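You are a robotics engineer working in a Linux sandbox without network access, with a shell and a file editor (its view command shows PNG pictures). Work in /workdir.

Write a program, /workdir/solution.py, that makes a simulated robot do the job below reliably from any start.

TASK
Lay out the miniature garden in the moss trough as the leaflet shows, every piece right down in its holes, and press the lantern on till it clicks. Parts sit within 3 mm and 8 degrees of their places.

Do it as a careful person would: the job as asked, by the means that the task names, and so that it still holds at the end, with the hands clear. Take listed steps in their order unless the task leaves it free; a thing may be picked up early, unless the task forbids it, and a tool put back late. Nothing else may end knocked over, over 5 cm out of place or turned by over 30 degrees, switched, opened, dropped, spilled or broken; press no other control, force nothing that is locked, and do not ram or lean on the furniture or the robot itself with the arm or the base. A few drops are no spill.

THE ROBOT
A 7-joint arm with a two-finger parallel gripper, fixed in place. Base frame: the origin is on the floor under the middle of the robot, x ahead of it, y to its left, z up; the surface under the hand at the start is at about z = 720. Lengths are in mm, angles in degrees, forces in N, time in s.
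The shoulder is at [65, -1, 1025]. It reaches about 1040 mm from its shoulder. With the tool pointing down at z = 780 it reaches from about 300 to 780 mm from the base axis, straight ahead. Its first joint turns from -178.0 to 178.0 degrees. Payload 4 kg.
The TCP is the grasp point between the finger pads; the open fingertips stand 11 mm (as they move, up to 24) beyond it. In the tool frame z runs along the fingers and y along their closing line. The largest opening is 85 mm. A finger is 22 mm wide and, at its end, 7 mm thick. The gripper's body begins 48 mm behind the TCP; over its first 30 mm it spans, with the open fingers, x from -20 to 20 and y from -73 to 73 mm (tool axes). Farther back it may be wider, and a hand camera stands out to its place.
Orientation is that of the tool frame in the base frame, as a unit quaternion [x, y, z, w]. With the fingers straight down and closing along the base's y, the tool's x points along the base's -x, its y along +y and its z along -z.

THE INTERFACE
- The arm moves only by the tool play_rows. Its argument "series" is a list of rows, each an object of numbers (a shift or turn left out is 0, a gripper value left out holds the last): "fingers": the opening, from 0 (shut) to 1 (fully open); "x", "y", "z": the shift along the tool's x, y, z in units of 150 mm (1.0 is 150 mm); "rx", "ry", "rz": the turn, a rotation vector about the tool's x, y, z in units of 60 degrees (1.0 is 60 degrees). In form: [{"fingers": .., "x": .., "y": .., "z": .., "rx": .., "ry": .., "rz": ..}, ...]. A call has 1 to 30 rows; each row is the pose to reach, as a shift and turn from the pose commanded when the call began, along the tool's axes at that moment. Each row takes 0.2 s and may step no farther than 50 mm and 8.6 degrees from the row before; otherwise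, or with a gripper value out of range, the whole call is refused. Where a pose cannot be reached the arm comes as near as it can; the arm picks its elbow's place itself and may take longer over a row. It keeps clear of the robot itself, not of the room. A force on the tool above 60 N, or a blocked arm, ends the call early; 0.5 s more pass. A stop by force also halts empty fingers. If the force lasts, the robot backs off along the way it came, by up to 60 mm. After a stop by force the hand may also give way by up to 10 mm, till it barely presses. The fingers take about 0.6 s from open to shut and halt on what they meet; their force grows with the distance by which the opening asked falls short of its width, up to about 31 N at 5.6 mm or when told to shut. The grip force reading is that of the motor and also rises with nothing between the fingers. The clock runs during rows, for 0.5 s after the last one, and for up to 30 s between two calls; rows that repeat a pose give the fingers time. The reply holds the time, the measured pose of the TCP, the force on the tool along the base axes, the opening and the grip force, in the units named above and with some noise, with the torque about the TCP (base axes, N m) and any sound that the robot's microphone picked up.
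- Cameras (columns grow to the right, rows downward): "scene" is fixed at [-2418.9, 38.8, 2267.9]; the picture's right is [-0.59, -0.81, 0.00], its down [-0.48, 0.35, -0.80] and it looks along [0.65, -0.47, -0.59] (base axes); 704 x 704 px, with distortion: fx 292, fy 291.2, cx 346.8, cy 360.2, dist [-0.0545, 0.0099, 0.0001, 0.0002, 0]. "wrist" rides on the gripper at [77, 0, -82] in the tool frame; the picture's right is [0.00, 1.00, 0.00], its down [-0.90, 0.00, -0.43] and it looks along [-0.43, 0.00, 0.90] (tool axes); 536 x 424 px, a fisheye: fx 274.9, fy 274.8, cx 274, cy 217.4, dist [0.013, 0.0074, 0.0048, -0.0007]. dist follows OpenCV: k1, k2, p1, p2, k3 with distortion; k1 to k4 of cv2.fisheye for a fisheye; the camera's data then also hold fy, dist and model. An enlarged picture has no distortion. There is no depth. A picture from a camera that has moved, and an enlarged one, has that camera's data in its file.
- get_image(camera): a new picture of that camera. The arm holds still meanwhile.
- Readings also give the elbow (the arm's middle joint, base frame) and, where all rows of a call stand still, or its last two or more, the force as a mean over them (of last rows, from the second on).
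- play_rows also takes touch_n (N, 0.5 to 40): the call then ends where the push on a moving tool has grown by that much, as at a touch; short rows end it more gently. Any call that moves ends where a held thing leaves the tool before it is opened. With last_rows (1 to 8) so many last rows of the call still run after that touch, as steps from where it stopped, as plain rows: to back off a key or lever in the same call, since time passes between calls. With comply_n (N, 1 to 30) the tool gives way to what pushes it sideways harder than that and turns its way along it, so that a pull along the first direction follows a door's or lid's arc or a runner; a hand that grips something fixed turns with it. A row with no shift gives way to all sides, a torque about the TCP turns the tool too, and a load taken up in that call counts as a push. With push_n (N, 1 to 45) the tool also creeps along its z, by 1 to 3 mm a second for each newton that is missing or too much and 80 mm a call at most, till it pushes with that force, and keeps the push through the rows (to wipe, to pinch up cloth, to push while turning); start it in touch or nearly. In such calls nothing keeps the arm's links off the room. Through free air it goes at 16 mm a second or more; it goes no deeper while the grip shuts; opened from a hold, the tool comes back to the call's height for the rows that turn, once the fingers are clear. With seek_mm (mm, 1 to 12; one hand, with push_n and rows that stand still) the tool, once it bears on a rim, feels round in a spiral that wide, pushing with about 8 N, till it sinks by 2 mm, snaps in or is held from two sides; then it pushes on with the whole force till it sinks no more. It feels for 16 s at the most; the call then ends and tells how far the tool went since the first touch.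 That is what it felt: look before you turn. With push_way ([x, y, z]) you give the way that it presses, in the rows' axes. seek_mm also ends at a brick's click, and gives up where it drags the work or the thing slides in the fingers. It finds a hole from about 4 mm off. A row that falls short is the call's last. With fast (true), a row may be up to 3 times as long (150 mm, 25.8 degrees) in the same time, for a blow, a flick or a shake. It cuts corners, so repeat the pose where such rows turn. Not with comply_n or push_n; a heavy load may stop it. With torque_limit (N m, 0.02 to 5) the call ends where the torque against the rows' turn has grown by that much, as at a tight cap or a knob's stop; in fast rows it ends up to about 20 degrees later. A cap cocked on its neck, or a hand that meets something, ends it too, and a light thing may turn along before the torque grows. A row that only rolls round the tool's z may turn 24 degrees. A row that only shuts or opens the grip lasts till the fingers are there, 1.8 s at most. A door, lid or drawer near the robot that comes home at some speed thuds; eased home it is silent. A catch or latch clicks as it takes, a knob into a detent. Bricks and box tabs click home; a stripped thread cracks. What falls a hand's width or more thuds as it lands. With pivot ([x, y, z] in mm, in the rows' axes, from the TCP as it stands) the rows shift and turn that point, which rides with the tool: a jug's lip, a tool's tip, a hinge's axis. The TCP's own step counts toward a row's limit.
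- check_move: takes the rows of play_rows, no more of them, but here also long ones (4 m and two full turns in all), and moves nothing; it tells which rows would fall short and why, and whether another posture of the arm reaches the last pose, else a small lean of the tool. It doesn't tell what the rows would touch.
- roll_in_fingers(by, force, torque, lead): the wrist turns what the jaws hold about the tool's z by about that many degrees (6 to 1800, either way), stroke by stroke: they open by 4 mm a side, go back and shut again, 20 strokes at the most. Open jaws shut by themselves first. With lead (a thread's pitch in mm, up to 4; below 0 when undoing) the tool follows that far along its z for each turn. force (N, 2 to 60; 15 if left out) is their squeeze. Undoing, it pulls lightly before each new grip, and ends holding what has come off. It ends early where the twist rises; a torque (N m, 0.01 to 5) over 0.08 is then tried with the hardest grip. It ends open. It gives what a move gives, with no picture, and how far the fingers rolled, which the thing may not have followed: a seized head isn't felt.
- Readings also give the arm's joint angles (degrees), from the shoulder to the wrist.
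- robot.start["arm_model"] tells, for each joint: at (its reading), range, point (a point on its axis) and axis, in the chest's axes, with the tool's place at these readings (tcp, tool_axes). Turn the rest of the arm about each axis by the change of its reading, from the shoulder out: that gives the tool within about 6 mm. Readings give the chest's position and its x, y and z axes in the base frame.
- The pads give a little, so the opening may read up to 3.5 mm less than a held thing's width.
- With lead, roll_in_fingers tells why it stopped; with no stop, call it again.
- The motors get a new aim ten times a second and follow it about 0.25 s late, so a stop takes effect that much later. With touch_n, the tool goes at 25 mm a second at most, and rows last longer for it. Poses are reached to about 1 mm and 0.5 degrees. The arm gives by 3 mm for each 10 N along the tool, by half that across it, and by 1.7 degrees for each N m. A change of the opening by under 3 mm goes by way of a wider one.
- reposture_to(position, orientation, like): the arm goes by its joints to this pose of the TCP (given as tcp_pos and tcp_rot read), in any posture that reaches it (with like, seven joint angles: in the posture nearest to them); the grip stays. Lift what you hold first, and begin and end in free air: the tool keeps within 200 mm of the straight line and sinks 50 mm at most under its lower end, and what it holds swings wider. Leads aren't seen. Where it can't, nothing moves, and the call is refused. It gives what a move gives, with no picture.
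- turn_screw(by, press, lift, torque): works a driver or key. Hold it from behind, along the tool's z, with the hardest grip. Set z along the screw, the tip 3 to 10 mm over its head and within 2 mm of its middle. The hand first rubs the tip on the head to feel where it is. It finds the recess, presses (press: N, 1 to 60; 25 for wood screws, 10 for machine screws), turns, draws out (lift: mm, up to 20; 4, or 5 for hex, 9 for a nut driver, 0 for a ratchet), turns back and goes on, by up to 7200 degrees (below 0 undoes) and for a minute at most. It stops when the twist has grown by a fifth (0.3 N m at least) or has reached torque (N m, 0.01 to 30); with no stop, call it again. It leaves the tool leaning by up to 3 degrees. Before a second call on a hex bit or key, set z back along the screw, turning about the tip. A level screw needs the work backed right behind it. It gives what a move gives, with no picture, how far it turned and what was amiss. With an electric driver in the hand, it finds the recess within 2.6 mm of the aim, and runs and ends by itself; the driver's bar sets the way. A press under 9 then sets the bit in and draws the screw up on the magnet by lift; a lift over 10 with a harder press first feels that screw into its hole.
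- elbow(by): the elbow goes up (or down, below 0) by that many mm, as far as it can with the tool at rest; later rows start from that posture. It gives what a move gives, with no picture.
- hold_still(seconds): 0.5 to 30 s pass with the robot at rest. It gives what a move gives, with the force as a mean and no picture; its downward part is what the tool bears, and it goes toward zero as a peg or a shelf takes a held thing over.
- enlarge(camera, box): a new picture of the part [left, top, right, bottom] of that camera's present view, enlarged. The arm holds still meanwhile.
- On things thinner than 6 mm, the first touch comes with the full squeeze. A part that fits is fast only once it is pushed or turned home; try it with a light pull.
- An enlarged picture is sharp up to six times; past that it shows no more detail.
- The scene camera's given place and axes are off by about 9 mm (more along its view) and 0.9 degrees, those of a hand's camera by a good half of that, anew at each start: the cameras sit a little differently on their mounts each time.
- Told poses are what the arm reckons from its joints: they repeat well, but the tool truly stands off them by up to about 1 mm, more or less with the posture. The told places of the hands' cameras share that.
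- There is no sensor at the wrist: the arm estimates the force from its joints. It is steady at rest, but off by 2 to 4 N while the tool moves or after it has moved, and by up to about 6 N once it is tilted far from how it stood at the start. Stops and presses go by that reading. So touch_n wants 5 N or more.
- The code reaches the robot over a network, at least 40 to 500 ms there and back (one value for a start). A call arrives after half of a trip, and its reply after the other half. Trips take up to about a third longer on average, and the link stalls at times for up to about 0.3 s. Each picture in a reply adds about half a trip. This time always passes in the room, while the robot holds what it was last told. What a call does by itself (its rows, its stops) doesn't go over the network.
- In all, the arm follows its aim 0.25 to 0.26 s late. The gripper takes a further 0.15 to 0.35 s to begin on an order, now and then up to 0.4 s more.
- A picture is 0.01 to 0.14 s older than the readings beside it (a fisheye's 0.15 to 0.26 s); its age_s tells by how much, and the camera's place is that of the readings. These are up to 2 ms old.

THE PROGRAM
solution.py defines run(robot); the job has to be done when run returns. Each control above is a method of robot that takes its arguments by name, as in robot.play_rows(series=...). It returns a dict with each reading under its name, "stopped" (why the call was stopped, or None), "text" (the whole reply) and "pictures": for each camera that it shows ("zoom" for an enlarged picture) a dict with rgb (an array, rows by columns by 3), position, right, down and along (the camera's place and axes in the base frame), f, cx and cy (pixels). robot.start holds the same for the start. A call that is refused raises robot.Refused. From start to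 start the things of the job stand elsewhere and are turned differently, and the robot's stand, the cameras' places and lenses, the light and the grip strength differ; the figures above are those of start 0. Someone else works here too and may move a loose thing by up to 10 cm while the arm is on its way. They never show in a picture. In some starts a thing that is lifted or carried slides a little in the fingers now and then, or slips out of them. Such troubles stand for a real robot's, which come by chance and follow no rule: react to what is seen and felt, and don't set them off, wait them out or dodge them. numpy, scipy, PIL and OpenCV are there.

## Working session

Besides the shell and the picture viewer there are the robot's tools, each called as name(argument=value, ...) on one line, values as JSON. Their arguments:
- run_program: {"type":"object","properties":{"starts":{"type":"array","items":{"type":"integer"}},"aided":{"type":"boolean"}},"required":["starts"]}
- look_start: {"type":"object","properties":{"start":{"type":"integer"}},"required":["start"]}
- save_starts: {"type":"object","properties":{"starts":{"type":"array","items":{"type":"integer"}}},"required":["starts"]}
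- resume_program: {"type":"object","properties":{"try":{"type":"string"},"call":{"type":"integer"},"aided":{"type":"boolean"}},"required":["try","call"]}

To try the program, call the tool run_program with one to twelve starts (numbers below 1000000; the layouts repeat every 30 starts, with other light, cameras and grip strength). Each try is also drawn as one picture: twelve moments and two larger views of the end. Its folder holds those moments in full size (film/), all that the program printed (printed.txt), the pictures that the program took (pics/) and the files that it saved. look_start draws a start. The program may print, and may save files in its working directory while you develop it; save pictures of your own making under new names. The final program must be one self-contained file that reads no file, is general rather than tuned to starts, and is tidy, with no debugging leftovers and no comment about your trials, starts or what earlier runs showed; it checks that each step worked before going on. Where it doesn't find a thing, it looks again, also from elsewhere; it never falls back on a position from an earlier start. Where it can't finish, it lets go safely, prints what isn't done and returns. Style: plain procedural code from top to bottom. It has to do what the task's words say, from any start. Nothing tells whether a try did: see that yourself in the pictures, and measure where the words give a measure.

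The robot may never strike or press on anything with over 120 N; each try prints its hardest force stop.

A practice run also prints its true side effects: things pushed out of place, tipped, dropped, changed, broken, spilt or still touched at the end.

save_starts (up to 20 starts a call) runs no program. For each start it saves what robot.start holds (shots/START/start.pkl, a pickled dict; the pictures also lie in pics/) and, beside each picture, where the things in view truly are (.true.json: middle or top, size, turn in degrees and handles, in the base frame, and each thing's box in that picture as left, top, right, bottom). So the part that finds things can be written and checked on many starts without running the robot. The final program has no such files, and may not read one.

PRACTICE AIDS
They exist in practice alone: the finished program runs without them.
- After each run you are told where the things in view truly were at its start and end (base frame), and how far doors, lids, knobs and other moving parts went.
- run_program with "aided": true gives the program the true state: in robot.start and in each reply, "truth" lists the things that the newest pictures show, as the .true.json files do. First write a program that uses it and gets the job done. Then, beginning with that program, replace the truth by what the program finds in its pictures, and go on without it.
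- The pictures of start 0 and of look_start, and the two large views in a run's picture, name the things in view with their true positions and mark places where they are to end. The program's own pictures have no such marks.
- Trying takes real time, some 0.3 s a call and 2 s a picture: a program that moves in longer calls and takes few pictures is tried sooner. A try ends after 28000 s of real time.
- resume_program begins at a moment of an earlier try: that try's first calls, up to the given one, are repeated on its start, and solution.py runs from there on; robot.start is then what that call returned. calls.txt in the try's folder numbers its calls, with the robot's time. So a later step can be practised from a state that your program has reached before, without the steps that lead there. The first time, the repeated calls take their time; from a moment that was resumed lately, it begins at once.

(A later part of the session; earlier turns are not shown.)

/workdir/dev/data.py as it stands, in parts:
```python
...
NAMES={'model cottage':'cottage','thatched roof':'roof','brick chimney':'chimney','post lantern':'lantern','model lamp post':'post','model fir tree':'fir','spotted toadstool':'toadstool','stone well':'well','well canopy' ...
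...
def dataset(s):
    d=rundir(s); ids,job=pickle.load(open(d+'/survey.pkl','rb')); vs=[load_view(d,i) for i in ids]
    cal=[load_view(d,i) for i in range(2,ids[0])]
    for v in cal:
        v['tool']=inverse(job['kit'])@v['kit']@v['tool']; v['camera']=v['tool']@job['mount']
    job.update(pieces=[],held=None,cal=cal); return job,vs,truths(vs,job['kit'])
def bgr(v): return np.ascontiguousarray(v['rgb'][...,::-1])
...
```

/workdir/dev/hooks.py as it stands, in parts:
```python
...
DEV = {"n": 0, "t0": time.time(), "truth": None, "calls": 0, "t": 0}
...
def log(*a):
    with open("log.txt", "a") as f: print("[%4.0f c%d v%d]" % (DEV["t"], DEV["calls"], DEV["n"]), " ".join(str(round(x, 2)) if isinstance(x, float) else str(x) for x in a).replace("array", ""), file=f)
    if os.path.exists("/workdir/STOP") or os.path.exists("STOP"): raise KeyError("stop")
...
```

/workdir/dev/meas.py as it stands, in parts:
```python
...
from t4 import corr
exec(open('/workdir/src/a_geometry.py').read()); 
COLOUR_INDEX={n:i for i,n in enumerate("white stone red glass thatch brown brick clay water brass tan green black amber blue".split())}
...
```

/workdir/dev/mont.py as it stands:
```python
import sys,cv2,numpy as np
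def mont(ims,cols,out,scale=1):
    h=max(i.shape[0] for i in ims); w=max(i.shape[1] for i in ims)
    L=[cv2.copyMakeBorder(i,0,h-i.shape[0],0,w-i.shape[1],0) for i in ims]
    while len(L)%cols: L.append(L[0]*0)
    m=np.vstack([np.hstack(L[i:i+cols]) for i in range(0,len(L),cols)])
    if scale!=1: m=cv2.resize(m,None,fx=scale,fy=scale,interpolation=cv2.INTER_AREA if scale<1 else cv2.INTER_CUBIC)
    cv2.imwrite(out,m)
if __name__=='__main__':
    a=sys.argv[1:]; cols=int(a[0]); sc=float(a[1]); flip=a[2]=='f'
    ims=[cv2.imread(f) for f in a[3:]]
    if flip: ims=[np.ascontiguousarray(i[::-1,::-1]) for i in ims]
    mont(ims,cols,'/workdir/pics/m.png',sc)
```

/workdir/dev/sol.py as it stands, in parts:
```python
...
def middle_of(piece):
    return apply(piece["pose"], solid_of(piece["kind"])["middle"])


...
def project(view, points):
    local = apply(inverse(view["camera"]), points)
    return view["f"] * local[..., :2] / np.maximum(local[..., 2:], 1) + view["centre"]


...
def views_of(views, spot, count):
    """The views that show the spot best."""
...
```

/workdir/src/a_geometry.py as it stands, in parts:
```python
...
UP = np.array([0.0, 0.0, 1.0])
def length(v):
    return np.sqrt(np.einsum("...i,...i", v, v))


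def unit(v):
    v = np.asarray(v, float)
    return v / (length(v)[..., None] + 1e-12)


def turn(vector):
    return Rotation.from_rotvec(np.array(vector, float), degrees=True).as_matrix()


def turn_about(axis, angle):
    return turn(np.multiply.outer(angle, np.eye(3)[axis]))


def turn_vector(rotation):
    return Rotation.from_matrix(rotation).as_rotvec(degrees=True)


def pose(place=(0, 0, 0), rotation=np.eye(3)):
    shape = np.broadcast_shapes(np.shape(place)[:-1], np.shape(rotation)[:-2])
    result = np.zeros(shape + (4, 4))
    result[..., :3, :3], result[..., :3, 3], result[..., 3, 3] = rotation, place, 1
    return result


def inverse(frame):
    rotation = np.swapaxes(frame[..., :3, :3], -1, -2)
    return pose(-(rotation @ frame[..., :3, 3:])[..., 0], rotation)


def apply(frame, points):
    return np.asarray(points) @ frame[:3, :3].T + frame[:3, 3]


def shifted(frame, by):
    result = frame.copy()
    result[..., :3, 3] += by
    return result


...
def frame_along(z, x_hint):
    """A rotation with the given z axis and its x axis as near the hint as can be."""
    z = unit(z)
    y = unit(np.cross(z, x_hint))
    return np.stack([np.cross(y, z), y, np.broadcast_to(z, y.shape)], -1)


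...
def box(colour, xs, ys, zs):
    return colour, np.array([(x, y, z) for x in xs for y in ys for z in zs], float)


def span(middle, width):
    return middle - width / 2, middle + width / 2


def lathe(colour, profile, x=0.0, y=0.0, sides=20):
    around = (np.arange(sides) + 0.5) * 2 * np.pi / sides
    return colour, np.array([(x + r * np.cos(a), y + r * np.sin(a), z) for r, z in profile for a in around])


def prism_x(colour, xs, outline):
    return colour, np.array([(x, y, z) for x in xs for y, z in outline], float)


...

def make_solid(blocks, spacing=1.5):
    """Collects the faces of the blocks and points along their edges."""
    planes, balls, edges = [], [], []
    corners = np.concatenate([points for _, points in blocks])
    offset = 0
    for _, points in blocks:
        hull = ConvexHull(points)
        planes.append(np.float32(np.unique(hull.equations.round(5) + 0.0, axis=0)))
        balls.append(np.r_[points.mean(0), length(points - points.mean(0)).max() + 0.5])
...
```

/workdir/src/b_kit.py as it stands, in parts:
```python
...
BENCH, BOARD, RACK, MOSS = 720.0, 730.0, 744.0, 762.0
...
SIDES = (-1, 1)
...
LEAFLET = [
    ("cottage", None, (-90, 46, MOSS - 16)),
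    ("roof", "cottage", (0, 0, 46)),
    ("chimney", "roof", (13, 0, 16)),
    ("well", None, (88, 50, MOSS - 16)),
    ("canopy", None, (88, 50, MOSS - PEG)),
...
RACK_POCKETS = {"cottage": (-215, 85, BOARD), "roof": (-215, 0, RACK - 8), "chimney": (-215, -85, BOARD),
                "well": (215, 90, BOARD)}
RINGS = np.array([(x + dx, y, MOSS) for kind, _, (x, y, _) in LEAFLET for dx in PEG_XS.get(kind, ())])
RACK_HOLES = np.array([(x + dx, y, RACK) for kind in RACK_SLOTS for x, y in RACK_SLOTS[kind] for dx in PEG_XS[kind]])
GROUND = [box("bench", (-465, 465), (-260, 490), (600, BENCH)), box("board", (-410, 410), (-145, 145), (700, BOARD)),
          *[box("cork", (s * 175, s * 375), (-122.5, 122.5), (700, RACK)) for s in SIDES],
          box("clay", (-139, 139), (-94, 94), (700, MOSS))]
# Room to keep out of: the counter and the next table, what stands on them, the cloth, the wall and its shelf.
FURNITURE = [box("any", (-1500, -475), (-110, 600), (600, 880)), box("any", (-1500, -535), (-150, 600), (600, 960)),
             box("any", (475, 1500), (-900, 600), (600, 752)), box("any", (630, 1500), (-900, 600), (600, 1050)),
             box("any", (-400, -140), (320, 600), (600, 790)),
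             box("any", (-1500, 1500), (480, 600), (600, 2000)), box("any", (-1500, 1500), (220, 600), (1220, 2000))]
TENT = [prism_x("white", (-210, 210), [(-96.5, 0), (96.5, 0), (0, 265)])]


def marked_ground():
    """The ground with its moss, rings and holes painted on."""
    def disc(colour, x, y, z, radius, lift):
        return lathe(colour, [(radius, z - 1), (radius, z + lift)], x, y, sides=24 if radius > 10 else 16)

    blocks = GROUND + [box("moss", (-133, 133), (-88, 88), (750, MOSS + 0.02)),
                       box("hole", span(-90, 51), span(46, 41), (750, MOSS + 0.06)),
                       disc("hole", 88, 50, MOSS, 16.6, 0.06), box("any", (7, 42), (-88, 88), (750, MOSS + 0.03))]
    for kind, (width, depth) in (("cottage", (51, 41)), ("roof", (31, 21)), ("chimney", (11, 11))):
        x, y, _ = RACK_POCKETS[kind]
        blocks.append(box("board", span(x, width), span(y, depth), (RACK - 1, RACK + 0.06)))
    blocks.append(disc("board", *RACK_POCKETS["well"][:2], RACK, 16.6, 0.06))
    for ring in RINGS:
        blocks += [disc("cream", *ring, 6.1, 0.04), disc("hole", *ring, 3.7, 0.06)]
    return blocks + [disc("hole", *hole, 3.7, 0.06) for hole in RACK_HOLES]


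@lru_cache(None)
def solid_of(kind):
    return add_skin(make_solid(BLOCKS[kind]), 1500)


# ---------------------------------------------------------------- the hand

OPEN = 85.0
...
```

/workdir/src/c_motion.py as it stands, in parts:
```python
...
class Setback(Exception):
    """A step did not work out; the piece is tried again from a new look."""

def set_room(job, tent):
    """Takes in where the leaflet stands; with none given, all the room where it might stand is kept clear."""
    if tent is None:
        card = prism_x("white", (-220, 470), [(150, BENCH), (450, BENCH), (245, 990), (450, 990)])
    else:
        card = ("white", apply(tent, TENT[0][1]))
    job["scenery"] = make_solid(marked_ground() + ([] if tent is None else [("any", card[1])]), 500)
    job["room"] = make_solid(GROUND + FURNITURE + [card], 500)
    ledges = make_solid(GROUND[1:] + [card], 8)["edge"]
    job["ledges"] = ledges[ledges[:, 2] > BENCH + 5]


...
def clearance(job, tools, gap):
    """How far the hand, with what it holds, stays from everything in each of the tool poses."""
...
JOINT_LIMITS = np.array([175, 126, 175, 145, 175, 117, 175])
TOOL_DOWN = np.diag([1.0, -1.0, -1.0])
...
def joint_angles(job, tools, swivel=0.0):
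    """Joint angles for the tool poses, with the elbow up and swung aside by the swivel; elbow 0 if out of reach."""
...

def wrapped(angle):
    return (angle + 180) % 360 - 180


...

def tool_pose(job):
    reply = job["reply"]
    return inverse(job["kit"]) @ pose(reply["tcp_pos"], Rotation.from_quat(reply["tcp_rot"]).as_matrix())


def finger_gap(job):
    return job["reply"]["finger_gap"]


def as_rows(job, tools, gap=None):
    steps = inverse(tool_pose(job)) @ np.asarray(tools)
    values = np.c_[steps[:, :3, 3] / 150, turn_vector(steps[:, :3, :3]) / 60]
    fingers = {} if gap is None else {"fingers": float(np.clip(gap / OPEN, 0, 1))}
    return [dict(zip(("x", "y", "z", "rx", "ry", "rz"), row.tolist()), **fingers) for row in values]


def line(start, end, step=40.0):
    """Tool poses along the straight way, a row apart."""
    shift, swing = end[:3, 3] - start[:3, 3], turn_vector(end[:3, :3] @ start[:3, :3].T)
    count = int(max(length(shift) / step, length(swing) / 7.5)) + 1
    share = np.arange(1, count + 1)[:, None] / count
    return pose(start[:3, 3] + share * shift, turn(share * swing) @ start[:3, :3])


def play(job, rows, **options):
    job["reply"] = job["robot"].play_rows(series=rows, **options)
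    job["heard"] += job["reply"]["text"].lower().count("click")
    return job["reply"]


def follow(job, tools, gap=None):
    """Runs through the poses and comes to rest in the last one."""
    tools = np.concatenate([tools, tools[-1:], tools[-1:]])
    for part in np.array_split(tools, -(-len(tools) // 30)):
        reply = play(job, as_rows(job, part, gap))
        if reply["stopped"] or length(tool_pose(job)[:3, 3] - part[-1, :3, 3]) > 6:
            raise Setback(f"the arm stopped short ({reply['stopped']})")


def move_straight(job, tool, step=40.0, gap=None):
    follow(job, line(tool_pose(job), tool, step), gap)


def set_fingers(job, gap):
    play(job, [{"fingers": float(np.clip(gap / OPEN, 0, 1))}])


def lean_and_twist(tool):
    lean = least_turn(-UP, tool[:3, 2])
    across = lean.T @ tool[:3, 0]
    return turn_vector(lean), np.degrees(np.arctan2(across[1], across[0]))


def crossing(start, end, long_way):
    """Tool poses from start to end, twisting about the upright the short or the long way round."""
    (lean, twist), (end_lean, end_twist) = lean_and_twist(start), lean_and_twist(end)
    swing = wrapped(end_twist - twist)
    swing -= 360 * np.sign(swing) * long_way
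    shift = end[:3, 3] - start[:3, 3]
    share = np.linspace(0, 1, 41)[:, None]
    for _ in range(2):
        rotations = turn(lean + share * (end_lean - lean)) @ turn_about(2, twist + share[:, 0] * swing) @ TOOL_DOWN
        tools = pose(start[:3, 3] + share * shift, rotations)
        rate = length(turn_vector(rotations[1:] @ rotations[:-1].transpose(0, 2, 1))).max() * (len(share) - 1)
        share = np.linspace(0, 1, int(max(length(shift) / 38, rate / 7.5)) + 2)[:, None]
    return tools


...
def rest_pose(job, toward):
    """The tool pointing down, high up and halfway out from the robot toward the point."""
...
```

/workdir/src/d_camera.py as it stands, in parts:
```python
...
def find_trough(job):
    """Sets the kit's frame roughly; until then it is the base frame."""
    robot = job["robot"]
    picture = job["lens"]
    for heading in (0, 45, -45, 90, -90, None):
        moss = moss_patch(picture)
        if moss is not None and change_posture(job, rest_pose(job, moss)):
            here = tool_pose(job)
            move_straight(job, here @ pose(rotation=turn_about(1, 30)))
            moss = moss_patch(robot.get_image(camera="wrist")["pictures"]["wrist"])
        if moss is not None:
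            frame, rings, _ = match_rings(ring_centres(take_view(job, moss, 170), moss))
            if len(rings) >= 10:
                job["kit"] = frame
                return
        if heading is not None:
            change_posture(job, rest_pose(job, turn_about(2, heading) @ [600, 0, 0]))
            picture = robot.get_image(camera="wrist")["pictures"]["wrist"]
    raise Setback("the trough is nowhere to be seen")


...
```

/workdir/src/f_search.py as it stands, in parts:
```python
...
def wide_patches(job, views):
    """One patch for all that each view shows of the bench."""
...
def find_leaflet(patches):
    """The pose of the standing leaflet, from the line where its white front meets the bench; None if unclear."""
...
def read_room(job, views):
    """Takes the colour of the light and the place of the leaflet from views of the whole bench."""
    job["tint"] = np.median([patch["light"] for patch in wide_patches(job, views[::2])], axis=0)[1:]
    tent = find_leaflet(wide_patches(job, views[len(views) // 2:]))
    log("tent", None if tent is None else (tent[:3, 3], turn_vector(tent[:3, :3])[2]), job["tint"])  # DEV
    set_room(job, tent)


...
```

```bash
cd /workdir && grep -v "CHECK\|  now\|elbow \|no direct" runs/012_start5/log.txt | grep -A45 -m1 "inspect seat" | sed 's/stopped in row \([0-9]*\): the force on the tool changed.*/TOUCH\1/' | cut -c1-165; grep "seek_mm" runs/012_start5/replies.txt | sed 's/.*chest axes: \[\[[^|]*//' | cut -c1-200 | sort | uniq -c
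```

```text
[3131 c1801 v406] inspect seat True 0.81 0.62 at [-406. -139.  739.] tilt 17 err [1.1 0.1 0.3] true tilt 17
[3131 c1801 v406] plan seat tilt 17 total 1.2 pick 0.4 own 0.7 leave 0.2 togo 0.0 w 40 lean 10 -> 8 final depth 12 short 0
[3143 c1805 v407]    close loose 0.64 0.78 tight 0.62 0.73 (([-0.3,  1.2,  1.3]), ([-0.6,  0.1,  0.1])) (([-0.2,  0.9,  0.1]), ([-0.5,  0.7,  0.1]))
[3150 c1808 v407]    grip 40.0 40 24.9 [1.2, 1.8, 0.6]
[3156 c1812 v408]    close loose 0.70 0.78 tight 0.64 0.65 (([0. , 1.3, 1. ]), ([-1.2, -3.7,  0.4])) (([0. , 0.7, 0. ]), ([-0.6, -2. ,  0.7]))
[3156 c1812 v408]    in hand at [-98. -23. 801.] tilt 4 err [ 0.3 -1.2  0.7] true tilt 4
[3156 c1812 v408]    target [ 0.4 -0.9  0.2] 0.55 [191.  89.]
[3158 c1814 v409]    close loose 0.68 0.72 tight 0.67 0.72 (([0.1, 0.2, 0.4]), ([ 0.8, -0.6,  0.6])) (([0. , 0.1, 0. ]), ([ 0.1, -0.4,  0. ]))
[3158 c1814 v409]    in hand at [-97. -21. 785.] tilt 1 err [ 0.6 -0.6 -0.4] true tilt 1
[3158 c1814 v409]    target [ 0.2 -0.6  0.1] 0.29 [180.  81.]
[3162 c1816 v409]    lower [-0.2  0.2 11.7] [0.5, 1.8, 3.1] TOUCH7
[3167 c1817 v409]    seek [ 1.6 -2.9 -0.8] [-0.4, 2.2, 2.3] t: 3166.8
tcp_pos: [345.5, 586.5, 793.1]
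tcp_rot: [0.919, 0.383, 0.088, -0.043]
force: [-0.4, 2.2, 2.3]
mean force: [-0.2, 0.51, 7.97]
ft_torque: [-0.27, 0.08, 0.15]
finger_gap: 40.0
gripper_force: 24.9
joint angles: [51.5, 57.1, -29.2, 70.9, 36.9, 50.1, -43.6]
elbow: [284.0, 270.9, 1256.0]
joints a
[3183 c1829 v412] inspect seat True 0.80 0.71 at [-96. -23. 769.] tilt 0 err [ 0.6 -0.4  0.5] true tilt 0
[3183 c1829 v412] plan seat tilt 0 total 1.0 pick 0.2 own 0.7 leave 0.1 togo 0.0 w 40 lean 0 -> 0 final depth 12 short 0
[3192 c1833 v413]    close loose 0.65 0.78 tight 0.66 0.78 (([ 0.3,  0.4, -0.5]), ([-0.1,  0.1,  0. ])) (([ 0.3,  0.3, -0.1]), ([0.1, 0.2, 0.1]))
[3199 c1836 v413]    grip 40.0 40 24.8 [1.1, 2.3, 0.4]
[3205 c1841 v414]    close loose 0.75 0.83 tight 0.76 0.83 (([ 0.1,  0. , -0.8]), ([0.7, 0.7, 0.4])) (([ 0.1, -0. , -0.1]), ([0.2, 0.8, 0.1]))
[3205 c1841 v414]    in hand at [-97. -20. 803.] tilt 1 err [ 0.6 -1.6 -0. ] true tilt 1
[3205 c1841 v414]    target [ 0.2 -0.5  0.1] 0.21 [144.  58.]
[3207 c1843 v415]    close loose 0.64 0.82 tight 0.64 0.81 (([ 0.1,  0.2, -0.5]), ([-0.5, -0.3, -0.3])) (([ 0.1,  0.1, -0. ]), ([-0.2, -0.1, -0. ]))
[3207 c1843 v415]    in hand at [-98. -20. 784.] tilt 0 err [ 0.4 -1.8  0. ] true tilt 0
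[3207 c1843 v415]    target [ 0.2 -0.7  0.2] 0.42 [183.  77.]
[3211 c1845 v415]    lower [-0.5 -0.1 10.8] [1.3, 0.8, 2.4] TOUCH8
[3216 c1846 v415]    seek [ 1.3 -4.1 -1.3] [1.4, 2.5, 1.7] t: 3216.2
tcp_pos: [345.3, 587.4, 792.0]
tcp_rot: [0.923, 0.384, -0.006, 0.005]
force: [1.4, 2.5, 1.7]
mean force: [0.42, 0.2, 8.07]
ft_torque: [-0.35, 0.22, 0.19]
finger_gap: 40.0
gripper_force: 24.6
joint angles: [57.5, 62.8, -17.6, 51.4, 16.6, 68.7, -27.1]
elbow: [264.9, 311.9, 1218.8]
joints all
[3231 c1857 v418] inspect seat True 0.80 0.64 at [-96. -23. 770.] tilt 0 err [1.3 0.1 1.7] true tilt 0
[3231 c1857 v418] plan seat tilt 0 total 0.9 pick 0.1 own 0.7 leave 0.1 togo 0.0 w 40 lean 0 -> 0 final depth 12 short 0
      9 
      3 | stopped in row 8: it sank and bears again, or is held from two sides; the commanded pose is now the measured one
     20 | stops so far: 1 | stopped in row 8: it sank and bears again, or is held from two sides; the commanded pose is now the measured one
```

```bash
cd /workdir/dev && cat > moved.py <<'EOF'
from data import *
for d in sys.argv[1:]:
    seen={}
    for f in sorted(glob.glob(d+'/views/*.pkl')):
        v=pickle.load(open(f,'rb'))
        if v.get('held'): seen[v['held']['kind']]=None
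        for t in v['truth'] or []:
            k=NAMES.get(t['name'],t['name']); L=seen.setdefault(k,[])
            if L is None: continue
            c=np.array(t['centre'])
            if all(length(c-o)>4 for o in L):
                if len(L)>={'fence':3,'toadstool':2}.get(k,1): print(d,f[-7:],k,[o.tolist() for o in L],'->',c,t.get('tilt'))
                L.append(c)
EOF
python3 moved.py ../runs/*_start*; grep -B3 -A8 "not where it was" ../runs/012_start*/log.txt | grep -v CHECK | cut -c20-190; du -sh ../runs; df -h /workdir | tail -1
```

```text
../runs/012_start5 198.pkl bridge [[482.0, 237.0, 737.0]] -> [426. 230. 732.] 90
../runs/012_start5 360.pkl toadstool [[375.0, 401.0, 752.0], [262.0, 506.0, 752.0]] -> [374. 301. 729.] 73
../runs/012_start5 367.pkl toadstool [[375.0, 401.0, 752.0], [262.0, 506.0, 752.0], [374.0, 301.0, 729.0]] -> [430. 360. 752.] 180
../runs/012_start6 216.pkl lantern [[358.0, 475.0, 758.0]] -> [385. 280. 734.] 0
log.txt-[1366 c809 v198]    close loose -0.85 0.09 tight -0.84 0.06 (([-1.4, -1.3, -0.3]), ([12.4, -4.5, -1.6])) (([-0.,  0., -0.]), ([ 0.3,  0.1, -0.3]))
log.txt:[1366 c809 v198] SETBACK bridge it is not where it was
log.txt-[1369 c811 v198] elbow 46.75 [-31.9, 54.8, -42.1, 97.7, -11.5, 46.9, 127.4]
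log.txt-[1371 c812 v198]   now [-11.8, 46.4, -8.1, 98.7, -42.5, 57.8, 153.7]
log.txt-[1379 c818 v200] elbow 28.54 [93.1, 32.1, 52.6, 128.1, 10.1, 15.2, 30.0]
log.txt-[1382 c819 v200]   now [76.3, 26.1, 28.0, 127.5, 49.1, 22.4, -8.8]
log.txt-[1386 c822 v201] inspect bridge True 0.59 0.63 at [ 215. -212.  731.] tilt 90 err [ 0.7 -0.1 -0.1] true tilt 90
log.txt-[1386 c822 v201] plan bridge tilt 90 total 16.7 pick 2.0 own 5.1 leave 6.1 togo 0.0 w 56 lean 37 -> 53 final depth 5 short 7
log.txt-[1390 c825 v202]    close loose 0.75 0.72 tight 0.76 0.71 (([ 0.8,  0.3, -0.6]), ([-0.4,  0.4, -0.2])) (([ 0.6,  0.3, -0.1]), ([-0.2,  0.3,  0.2]))
log.txt-[1397 c828 v202]    grip 55.9 56 24.6 [-1.4, 0.2, 0.1]
1.6G	../runs
/dev/vda        252G  3.2G   79G   4% /
```

```bash
cd /workdir/dev && cat mont.py && cat > t14.py <<'EOF'
from data import *
ims=[]
for s,k in [(2,'seat'),(3,'seat'),(8,'seat'),(11,'bridge'),(9,'seat'),(12,'seat'),(12,'post'),(3,'bridge')]:
    job,vs,TT=dataset(s); g=[g for g in pickle.load(open(f'gt/{s}.pkl','rb')) if g['kind']==k][0]; c=middle_of(g)
    print(s,k,c,g['tilt'],g['pose'][:3,:3].T.round(2).tolist(),'robot',apply(inverse(job['kit']),[0,0,0])[:2])
    for v in views_of(vs,c,2):
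        u=project(v,c); sc=v['f']/length(v['camera'][:3,3]-c); m=260/(130*sc)
        ims.append(cv2.warpAffine(bgr(v),np.array([[m,0,130-m*u[0]],[0,m,130-m*u[1]]]),(260,260),flags=cv2.INTER_CUBIC))
cv2.imwrite('/tmp/a.png',np.vstack([np.hstack(ims[i:i+4]) for i in range(0,16,4)]))
EOF
python3 t14.py; head -c 2500 survey.txt
```

```text
import sys,cv2,numpy as np
def mont(ims,cols,out,scale=1):
    h=max(i.shape[0] for i in ims); w=max(i.shape[1] for i in ims)
    L=[cv2.copyMakeBorder(i,0,h-i.shape[0],0,w-i.shape[1],0) for i in ims]
    while len(L)%cols: L.append(L[0]*0)
    m=np.vstack([np.hstack(L[i:i+cols]) for i in range(0,len(L),cols)])
    if scale!=1: m=cv2.resize(m,None,fx=scale,fy=scale,interpolation=cv2.INTER_AREA if scale<1 else cv2.INTER_CUBIC)
    cv2.imwrite(out,m)
if __name__=='__main__':
    a=sys.argv[1:]; cols=int(a[0]); sc=float(a[1]); flip=a[2]=='f'
    ims=[cv2.imread(f) for f in a[3:]]
    if flip: ims=[np.ascontiguousarray(i[::-1,::-1]) for i in ims]
    mont(ims,cols,'/workdir/pics/m.png',sc)
2 seat [-384.64  158.56  732.93] 67 [[0.9, -0.41, 0.16], [-0.0, 0.36, 0.93], [-0.44, -0.84, 0.32]] robot [ -26.53 -676.93]
3 seat [-404.49  -54.17  737.34] 84 [[0.8, 0.61, -0.01], [-0.08, 0.11, 0.99], [0.6, -0.79, 0.13]] robot [  29.23 -527.41]
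8 seat [-282.11  181.68  727.93] 84 [[0.81, -0.59, -0.01], [0.06, 0.09, -0.99], [0.59, 0.8, 0.11]] robot [ 174.75 -577.37]
11 bridge [380.44 150.2  740.2 ] 38 [[0.21, -0.95, 0.24], [0.82, 0.04, -0.57], [0.53, 0.32, 0.79]] robot [ -25.31 -526.55]
9 seat [-405.75  -22.56  737.31] 84 [[-0.68, -0.73, -0.01], [0.07, -0.06, -1.0], [0.73, -0.68, 0.09]] robot [ -28.04 -576.74]
12 seat [-421.11 -115.2   734.64] 81 [[-0.99, 0.06, 0.09], [0.08, -0.19, 0.98], [0.08, 0.98, 0.18]] robot [  71.71 -576.93]
12 post [-429.21   -9.35  730.03] 100 [[0.06, -0.98, -0.18], [-0.16, -0.19, 0.97], [-0.98, -0.03, -0.17]] robot [  71.71 -576.93]
3 bridge [ 150.25 -165.8   738.48] 95 [[0.44, -0.9, -0.06], [-0.1, -0.11, 0.99], [-0.89, -0.43, -0.14]] robot [  29.23 -527.41]Traceback (most recent call last):
  File "/workdir/dev/t14.py", line 9, in <module>
    cv2.imwrite('/tmp/a.png',np.vstack([np.hstack(ims[i:i+4]) for i in range(0,16,4)]))
                             ~~~~~~~~~^^^^^^^^^^^^^^^^^^^^^^^^^^^^^^^^^^^^^^^^^^^^^^^^
    return _nx.concatenate(arrs, 0, dtype=dtype, casting=casting)
           ~~~~~~~~~~~~~~~^^^^^^^^^^^^^^^^^^^^^^^^^^^^^^^^^^^^^^^
ValueError: all the input array dimensions except for the concatenation axis must match exactly, but along dimension 1, the array at index 0 has size 1040 and the array at index 3 has size 780
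head: cannot open 'survey.txt' for reading: No such file or directory
```

View /tmp/a.png

```text
The path /tmp/a.png does not exist. Please provide a valid path.
```

```bash
cd /workdir/dev && sed -i "s|^cv2.imwrite.*|mont(ims,4,'/tmp/a.png')|" t14.py && python3 t14.py >/dev/null; head -c 1500 ../survey.txt
```

```text
===== 0 [145.8, 436.0, 1074.2] [0.0, 1.0, 0.0, 0.0] [81.0, 18.3, 3.3, 79.1, -1.1, 82.6, 102.3] scene [-2418.9    38.8  2267.9]
   arched bridge {'centre': [532.0, 73.0, 743.0], 'size': [56.0, 24.0, 35.0], 'yaw': 44.0, 'tilt': 14, 'foot_top_z': [719.0, 767.0]}
   brick chimney {'centre': [249.0, 447.0, 751.0], 'size': [10.0, 10.0, 42.0], 'yaw': -45.0, 'tilt': 0, 'foot_top_z': [730.0, 772.0]}
   garden seat {'centre': [217.0, 376.0, 734.0], 'size': [40.0, 16.0, 38.0], 'yaw': -94.0, 'tilt': 98, 'foot_top_z': [718.0, 749.0]}
   kitchen scale tare button {'centre': [49.0, 777.0, 899.0], 'handles': [[49.0, 777.0, 901.0]], 'moves': 'slides', 'axis': [0.0, 0.0, -1.0], 'now': -0.0, 'shut_open': [0.0, 2.0]}
   model cottage {'centre': [121.0, 623.0, 753.0], 'size': [50.0, 40.0, 54.0], 'yaw': 177.0, 'tilt': 13, 'foot_top_z': [720.0, 787.0]}
   model fir tree {'centre': [142.0, 465.0, 763.0], 'size': [36.0, 36.0, 86.0], 'yaw': 55.0, 'tilt': 0, 'foot_top_z': [720.0, 806.0]}
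   model lamp post {'centre': [216.0, 672.0, 760.0], 'size': [16.0, 16.0, 60.0], 'yaw': -161.0, 'tilt': 0, 'foot_top_z': [730.0, 789.0]}
   post lantern {'centre': [152.0, 565.0, 758.0], 'size': [19.0, 19.0, 28.0], 'yaw': 50.0, 'tilt': 0, 'foot_top_z': [744.0, 772.0]}
   spotted toadstool {'centre': [320.0, 239.0, 742.0], 'size': [25.0, 25.0, 44.0], 'yaw': 104.0, 'tilt': 0, 'foot_top_z': [720.0, 765.0]}
   spotted toadstool {'centre': [444.0, 110.0, 742.0], 'size': [25.0, 25.0, 44.0], 'yaw': -172.0, 'tilt': 0, 'foot_to
```

View /tmp/a.png

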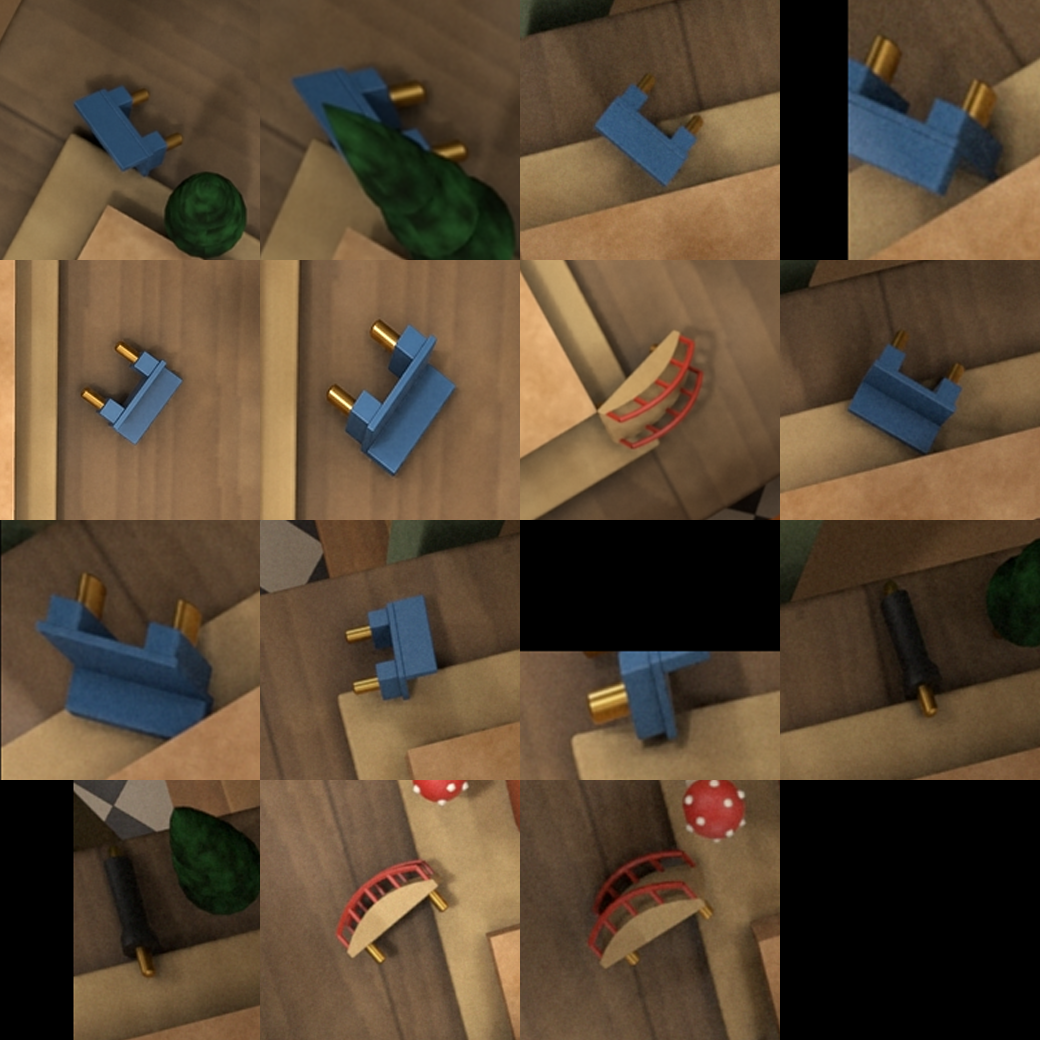

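```bash
cd /workdir && python3 -c "
import re,collections
D=collections.defaultdict(list)
for l in open('survey.txt'):
    if l.startswith('====='): s=int(l.split()[1]); continue
    n=l[:l.index('{')].strip(); d=eval(l[l.index('{'):])
    if d.get('tilt',0)>3: D[n].append('%d:%d'%(s,d['tilt']))
for n in D: print(n,' '.join(D[n]))
"
```

```text
arched bridge 0:14 1:32 3:95 4:170 5:94 7:92 9:93 11:38 14:35 15:22 16:46 17:90 18:134 19:30 22:91 23:91 24:28 27:15
garden seat 0:98 1:84 2:67 3:84 4:84 5:17 6:81 7:81 8:84 9:84 10:80 11:84 12:81 13:78 14:66 15:84 16:84 17:86 18:84 19:83 20:65 21:131 22:84 23:84 24:133 25:84 26:84 28:86 29:84
model cottage 0:13 6:13 8:16 11:19 12:15 13:10 18:15 21:16 23:10 25:14 26:25 28:12 29:15
thatched roof 0:23 1:27 2:22 7:26 10:4 11:10 13:4 14:4 15:25 16:22 19:25 20:4 24:5 27:4 28:4
well canopy 2:69 3:90 4:75 6:74 7:92 9:75 10:147 11:93 12:101 14:90 15:91 16:74 17:90 18:74 19:88 20:92 21:86 22:74 23:13 25:102 26:74 28:90 29:147
model fir tree 6:104 14:104 29:105
spotted toadstool 6:157 10:157 15:42 23:73
stone well 6:24 14:90 20:25 21:22 23:90 25:90
model lamp post 9:67 12:100 18:100
```

```bash
cd /workdir && cp -r src src_v1 && python3 - <<'EOF'
import re
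def sub(path, old, new):
    s=open(path).read(); assert s.count(old)==1,(path,old,s.count(old)); open(path,'w').write(s.replace(old,new))
def between(path, a, b, new):
    s=open(path).read(); i=s.index(a); j=s.index(b,i) if b else len(s); open(path,'w').write(s[:i]+new+s[j:])
B='src/b_kit.py'
sub(B,'(-90, 46, MOSS - 16)','(-90, 46, MOSS - 14)'); sub(B,'(88, 50, MOSS - 16)','(88, 50, MOSS - 14)')
sub(B,'''(700, RACK)) for s in SIDES],
          box("clay", (-139, 139), (-94, 94), (700, MOSS))]''','''(700, RACK)) for s in SIDES]]
TROUGH = [box("clay", (-139, 139), (-94, 94), (700, MOSS))]''')
between(B,'def marked_ground','@lru_cache(None)\ndef solid_of','''def disc(colour, x, y, z, radius, lift):
    return lathe(colour, [(radius, z - 1), (radius, z + lift)], x, y, sides=24 if radius > 10 else 16)


def trough_marks():
    """The moss, stream, rings and holes, as thin blocks on top of the trough."""
    blocks = [box("moss", (-133, 133), (-88, 88), (750, MOSS + 0.02)), box("any", (7, 42), (-88, 88), (750, MOSS + 0.03)),
              box("hole", span(-90, 51), span(46, 41), (750, MOSS + 0.06)), disc("hole", 88, 50, MOSS, 16.6, 0.06)]
    for ring in RINGS:
        blocks += [disc("cream", *ring, 6.1, 0.04), disc("hole", *ring, 3.7, 0.06)]
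    return blocks


def rack_marks():
    blocks = [disc("board", *RACK_POCKETS["well"][:2], RACK, 16.6, 0.06)]
    for kind, (width, depth) in (("cottage", (51, 41)), ("roof", (31, 21)), ("chimney", (11, 11))):
        x, y, _ = RACK_POCKETS[kind]
        blocks.append(box("board", span(x, width), span(y, depth), (RACK - 1, RACK + 0.06)))
    return blocks + [disc("hole", *hole, 3.7, 0.06) for hole in RACK_HOLES]


''')
sub(B,'box("hole", span(-90, 51), span(46, 41), (750, MOSS + 0.06))','box("hole", span(-90, 51), span(46, 41), (MOSS - 0.1, MOSS + 0.06))')
sub(B,'[(radius, z - 1), (radius, z + lift)]','[(radius, z - 0.1), (radius, z + lift)]')
sub(B,'(RACK - 1, RACK + 0.06)','(RACK - 0.1, RACK + 0.06)')
sub('src/a_geometry.py','def make_solid(','''def placed(frame, blocks):
    return [(colour, apply(frame, points)) for colour, points in blocks]


def make_solid(''')
C='src/c_motion.py'
between(C,'def set_room','@lru_cache(None)\ndef outline_points','''def set_room(job):
    """Takes in where the trough and the leaflet stand; till the leaflet is found, it is given a wide berth."""
    trough = placed(job["trough"], TROUGH)
    scenery = GROUND + rack_marks() + trough + placed(job["trough"], trough_marks())
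    if job["tent"] is None:
        card = [prism_x("any", (-220, 470), [(150, BENCH), (450, BENCH), (245, 990), (450, 990)])]
    else:
        card = placed(job["tent"], TENT)
        scenery += card
    job["scenery"], job["room"] = make_solid(scenery, 500), make_solid(GROUND + FURNITURE + trough + card, 500)
    ledges = make_solid(GROUND[1:] + trough + card, 8)["edge"]
    job["ledges"] = ledges[ledges[:, 2] > BENCH + 5]


''')
sub(B,'TENT = [prism_x("white"','TENT = [prism_x("any"')
between(C,'def wrapped','def tool_pose','''def jacobian(job, angles):
    """How the tool shifts and turns (base axes) with each joint."""
    model, frame, points, axes = job["model"], np.eye(4), [], []
    for point, axis, rotation in zip(model["point"], model["axis"], turn((angles - model["at"])[:, None] * model["axis"])):
        points.append(apply(frame, point))
        axes.append(frame[:3, :3] @ axis)
        frame = frame @ pose(point - rotation @ point, rotation)
    return np.c_[np.radians(np.cross(axes, apply(frame, model["tcp"]) - points)), axes].T


def joints_along(job, tools):
    """The joint angles that the arm will take through the poses, moving its joints as little as it can."""
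    tools = job["kit"] @ np.r_[[tool_pose(job)], tools]
    swings = turn_vector(tools[1:, :3, :3] @ tools[:-1, :3, :3].transpose(0, 2, 1))
    angles = [np.array(job["reply"]["joint angles"])]
    for step in np.c_[np.diff(tools[:, :3, 3], axis=0), swings]:
        halfway = angles[-1] + np.linalg.pinv(jacobian(job, angles[-1])) @ step / 2
        angles.append(angles[-1] + np.linalg.pinv(jacobian(job, halfway)) @ step)
    return np.array(angles)


def wrapped(angle):
    return (angle + 180) % 360 - 180


def arm_strain(job, tools):
    """0 where the arm is at ease, growing toward its limits and a straight wrist, infinite beyond."""
    q = joint_angles(job, tools)
    spare = np.min([q[:, 3] - 12, JOINT_LIMITS[3] - 5 - q[:, 3], JOINT_LIMITS[5] - 5 - q[:, 5],
                    (q[:, 5] - 22) * 0.7, (115 - abs(q[:, 4])) * 0.4], axis=0)
    radius = length((job["kit"] @ tools)[:, :2, 3])
    strain = np.clip(1 - spare / 14, 0, 1) + np.clip(abs(q[:, 6]) / 30 - 4.7, 0, 2)
    return np.where((spare > 0) & (radius > 290), strain, np.inf)


''')
between(C,'def as_rows','def line','''def as_rows(job, tools):
    steps = inverse(tool_pose(job)) @ np.asarray(tools)
    values = np.c_[steps[:, :3, 3] / 150, turn_vector(steps[:, :3, :3]) / 60]
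    return [dict(zip(("x", "y", "z", "rx", "ry", "rz"), row.tolist())) for row in values]


def opening(gap):
    return {"fingers": float(np.clip(gap / OPEN, 0, 1))}


''')
between(C,'def play','def lean_and_twist','''def play(job, rows, **options):
    try:
        job["reply"] = job["robot"].play_rows(series=rows, **options)
    except job["robot"].Refused as reason:
        raise Setback(f"the move was refused ({reason})")
    sound = job["reply"]["text"].partition("heard:")[2].partition("\\n")[0]
    job["clicked"] |= "snap" in sound or "click" in sound


def short_of(job, tool):
    return length(tool_pose(job)[:3, 3] - tool[:3, 3])


def follow(job, tools, gap=None):
    """Runs through the poses and comes to rest in the last one; the fingers move once there is room for that."""
    tools = np.concatenate([tools, tools[-1:], tools[-1:]])
    moving = np.zeros(len(tools), bool) if gap is None else np.logical_or.accumulate(clearance(job, tools, gap) > 8)
    for part in np.array_split(np.arange(len(tools)), -(-len(tools) // 30)):
        play(job, [dict(row, **opening(gap)) if moving[i] else row for i, row in zip(part, as_rows(job, tools[part]))])
        if job["reply"]["stopped"] or short_of(job, tools[part[-1]]) > 12:
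            raise Setback(f"the arm stopped short ({job['reply']['stopped']})")


def move_straight(job, tool, step=40.0):
    follow(job, line(tool_pose(job), tool, step))


def set_fingers(job, gap):
    play(job, [opening(gap)])


''')
between(C,'def crossing',None,'''def crossing(start, end, long_way, upright):
    """Tool poses from start to end, twisting the short or the long way round, and if so wished upright halfway."""
    (lean, twist), (end_lean, end_twist) = lean_and_twist(start), lean_and_twist(end)
    swing = wrapped(end_twist - twist)
    swing -= 360 * np.sign(swing) * long_way
    shift = end[:3, 3] - start[:3, 3]
    share = np.linspace(0, 1, 41)[:, None]
    for _ in range(2):
        leans = (lean + share * (end_lean - lean)) * (abs(1 - 2 * share) if upright else 1)
        rotations = turn(leans) @ turn_about(2, twist + share[:, 0] * swing) @ TOOL_DOWN
        tools = pose(start[:3, 3] + share * shift, rotations)
        rate = length(turn_vector(rotations[1:] @ rotations[:-1].transpose(0, 2, 1))).max() * (len(share) - 1)
        share = np.linspace(0, 1, int(max(length(shift) / 38, rate / 7.5)) + 2)[:, None]
    return tools


def clear_route(job, tools, gap):
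    """The crossing, raised as far as it takes to pass over everything; None if that is not enough."""
    start, end = tools[0], tools[-1]
    halfway = shifted(tools[1:], (tools[0, :3, 3] - tools[1, :3, 3]) / 2)
    for floor in np.arange(min(start[2, 3], end[2, 3]), max(1120, start[2, 3] + 1), 12):
        raised = np.concatenate([tools, halfway])
        raised[:, 2, 3] = np.maximum(raised[:, 2, 3], floor)
        if all(clearance(job, raised, g).min() >= 12 for g in {round(gap), round(finger_gap(job))}):
            raised = raised[:len(tools)]
            return np.concatenate([line(start, raised[0]), raised[1:], line(raised[-1], end, 25)])
    return None


def within_limits(job, tools):
    """Whether the arm gets through the poses with no joint at its end and without turning its wrist over."""
    q = abs(joints_along(job, tools))
    return (q < np.maximum(JOINT_LIMITS - 2, q[0] + 1)).all() and (q[:, [3, 5]] > np.minimum(9, q[0, [3, 5]] - 1)).all()


def robot_agrees(job, tools):
    picks = np.unique(np.linspace(0, len(tools) - 1, min(len(tools), 30)).round().astype(int))
    try:
        reply = job["robot"].check_move(series=as_rows(job, tools[picks]))
    except job["robot"].Refused:
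        log("check refused")  # DEV
        return False
    if "short" in reply["text"]: log("CHECK", reply["text"][:300])  # DEV
    return "short" not in reply["text"]


def find_route(job, tool, gap, onward, fussy=True):
    """A clear route that the arm can take, and from which it can go on to the onward pose."""
    ahead = line(tool, onward, 15)
    for upright, long_way in ((False, False), (False, True), (True, False), (True, True)):
        tools = crossing(tool_pose(job), tool, long_way, upright)
        if not fussy or within_limits(job, np.r_[tools, ahead]):
            route = clear_route(job, tools, gap)
            if route is not None and (not fussy or within_limits(job, route)) and robot_agrees(job, np.r_[route, ahead]):
                return route
    return None


def easy_pose(job, toward, radius, height):
    """The tool pointing down with the wrist unwound, that far out from the robot toward the point."""
    foot = apply(inverse(job["kit"]), job["arm"][0] * [1, 1, 0])
    out = unit((toward - foot) * [1, 1, 0])
    return pose(foot + radius * out + height * UP, frame_along(-UP, out))


def change_posture(job, toward):
    """Goes by the joints to an easy posture high above the bench."""
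    for radius, height in ((430, 1000), (350, 1080), (500, 1060)):
        tool = easy_pose(job, toward, radius, height)
        base = job["kit"] @ tool
        with suppress(job["robot"].Refused):
            job["reply"] = job["robot"].reposture_to(
                position=base[:3, 3].tolist(), orientation=Rotation.from_matrix(base[:3, :3]).as_quat().tolist(),
                like=joint_angles(job, tool[None])[0].tolist())
            return not job["reply"]["stopped"]
    return False


def raise_elbow(job):
    """Keeps the elbow up, away from the furniture, as the plans assume."""
    shoulder, upper, _, _ = job["arm"]
    sag = shoulder[2] + upper * np.cos(np.radians(joint_angles(job, tool_pose(job)[None])[0, 1])) - job["reply"]["elbow"][2]
    if sag > 25:
        log("elbow", sag, job["reply"]["joint angles"])  # DEV
        with suppress(job["robot"].Refused):
            job["reply"] = job["robot"].elbow(by=float(sag))
        log("  now", job["reply"]["joint angles"])  # DEV


def untangle(job, tool, fully):
    """Makes a halt in an easy pose on the way to the tool pose; fully: high up, with a fresh posture."""
    here = tool_pose(job)
    between = np.clip((here + tool)[:3, 3] / 2, [-250, -80, 0], [300, 30, 950])
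    radius = np.clip(length(apply(job["kit"], between)[:2] - job["arm"][0][:2]), 470, 600)
    halt = easy_pose(job, between, 430, 1000) if fully else easy_pose(job, between, radius, max(between[2], 920))
    route = find_route(job, halt, finger_gap(job), halt, fussy=not fully)
    log("untangle", fully, route is not None, job["reply"]["joint angles"], joint_angles(job, tool[None]).round())  # DEV
    if route is not None:
        follow(job, route)
    elif fully:
        for goal in (shifted(here, max(halt[2, 3] - here[2, 3], 0) * UP), pose(halt[:3, 3], here[:3, :3])):
            play(job, as_rows(job, line(tool_pose(job), goal)))
    if fully and tool_pose(job)[2, 3] > 950:
        change_posture(job, between)


def travel(job, tool, gap=None, onward=None):
    """Takes the tool to the pose over everything in its way."""
    for attempt in range(3):
        if attempt:
            untangle(job, tool, fully=attempt == 2)
        raise_elbow(job)
        route = find_route(job, tool, gap or finger_gap(job), tool if onward is None else onward, fussy=attempt < 2)
        if route is not None:
            return follow(job, route, gap)
    raise Setback("the arm finds no way there")


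''')
D='src/d_camera.py'
sub(D,'change_posture(job, rest_pose(job, moss))','change_posture(job, moss)')
sub(D,'change_posture(job, rest_pose(job, turn_about(2, heading) @ [600, 0, 0]))','change_posture(job, turn_about(2, heading) @ [600, 0, 0])')
F='src/f_search.py'
sub(F,'''    tent = find_leaflet(wide_patches(job, views[len(views) // 2:]))
''','''    job["tent"] = find_leaflet(wide_patches(job, views[len(views) // 2:]))
    tent = job["tent"]  # DEV
''')
sub(F,'set_room(job, tent)','set_room(job)')
EOF
python3 dev/build.py && cd dev && cat > t13.py <<'EOF'
from data import *
S=pickle.load(open('/workdir/shots/5/start.pkl','rb')); D=pickle.load(open('/tmp/ik.pkl','rb')); E=[]; t0=time.time()
for q0,tools,q in D[::2]:
    job=dict(model=S['arm_model'],kit=np.eye(4),reply={'joint angles':q0,'tcp_pos':tools[0,:3,3],'tcp_rot':Rotation.from_matrix(tools[0,:3,:3]).as_quat()})
    p=joints_along(job,tools)
    if within_limits(job,tools):
        E.append(abs(p[-1]-q).max())
        if E[-1]>10: print(q0.round(),q.round(),(p[-1]-q).round(),abs(p).min(0).round())
print(len(E),np.percentile(E,[50,75,90,97]),time.time()-t0)
EOF
python3 t13.py
```

```text
[ 63.  58.  13. 102. -72. -40.  19.] [  34.   71.  -41.   14. -133. -102.  168.] [  1.  -1.  12.   2. -12.   0.   0.] [32. 49.  2. 16. 72. 31. 19.]
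[   8.   68.  -38.   30. -172.  -88.  172.] [  48.   73.  -29.   20. -122. -101.  169.] [  2.  -1.  16.   0. -15.   2.   2.] [  8.  61.  13.  20. 137.  81. 166.]
[  10.   64.  -59.   63. -164.  -62.  173.] [  58.   65.  -44.   28. -126.  -98.  164.] [  2.  -2.  11.   0. -10.   2.   2.] [ 10.  55.  33.  29. 135.  62. 161.]
[  66.   21.  -26.   91. -170.  -70.  171.] [  74.   61.  -30.   50. -153.  -74.  133.] [  6.  -2.  17.   0. -16.   2.   8.] [ 66.  21.  13.  50. 167.  67. 140.]
[90. 62. 43. 36. -8. 96.  8.] [ 24.  29. -27. 105. -18.  21. 124.] [  6.  -1.  10.   0. -15.   2.  13.] [31. 26.  3. 36.  7. 23.  8.]
[  71.   55.   29.   58.  155.  -71. -122.] [ 102.   29.   65.   93.  154.  -76. -154.] [-10.  -5. -18.  -0.   9.   4.  -9.] [ 71.  23.  29.  58. 155.  69. 122.]
[ 100.   44.   36.   61.  171.  -83. -162.] [119.  38.  98. 128. 104. -68. -40.] [-54. -30. -86.  -1.  28.  44. -29.] [ 64.   9.  11.  61. 132.  24.  68.]
[ 71.  61.  -1.  30.   7. 102. -11.] [ 72.  29. -15. 121.  90.  34. -54.] [ 36.   1.  49.   1. -23. -24.  17.] [71. 28.  0. 30.  7.  9.  3.]
[  49.   64.   30.   37.  134. -106. -137.] [ 110.   59.   66.   73.  157.  -72. -148.] [ -3.  -4. -11.  -0.  10.   2.  -7.] [ 49.  49.  30.  37. 134.  70. 134.]
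[25. 19. -1. 92.  0. 69.  0.] [-48.  11. -50. 129. -36.  41. 135.] [34. -5. 39.  1. -9.  6.  9.] [ 0.  7.  1. 92.  0. 47.  0.]
[ 67.  50.  10.  55.  20.  90. -19.] [-14.  26. -50. 117.  11.  16.  72.] [  3.  -2.   5.   0. -14.  -1.  13.] [ 4. 20.  1. 55.  0. 16.  3.]
[  38.   41.  -14.   87. -169.  -54.   80.] [  22.   62.  -48.   47. -156.  -99.  123.] [  5.  -4.  19.   0. -14.   2.   8.] [ 27.  41.  14.  47. 169.  54.  80.]
206 [ 0.88  1.52  6.93 15.61] 1.674044132232666
```

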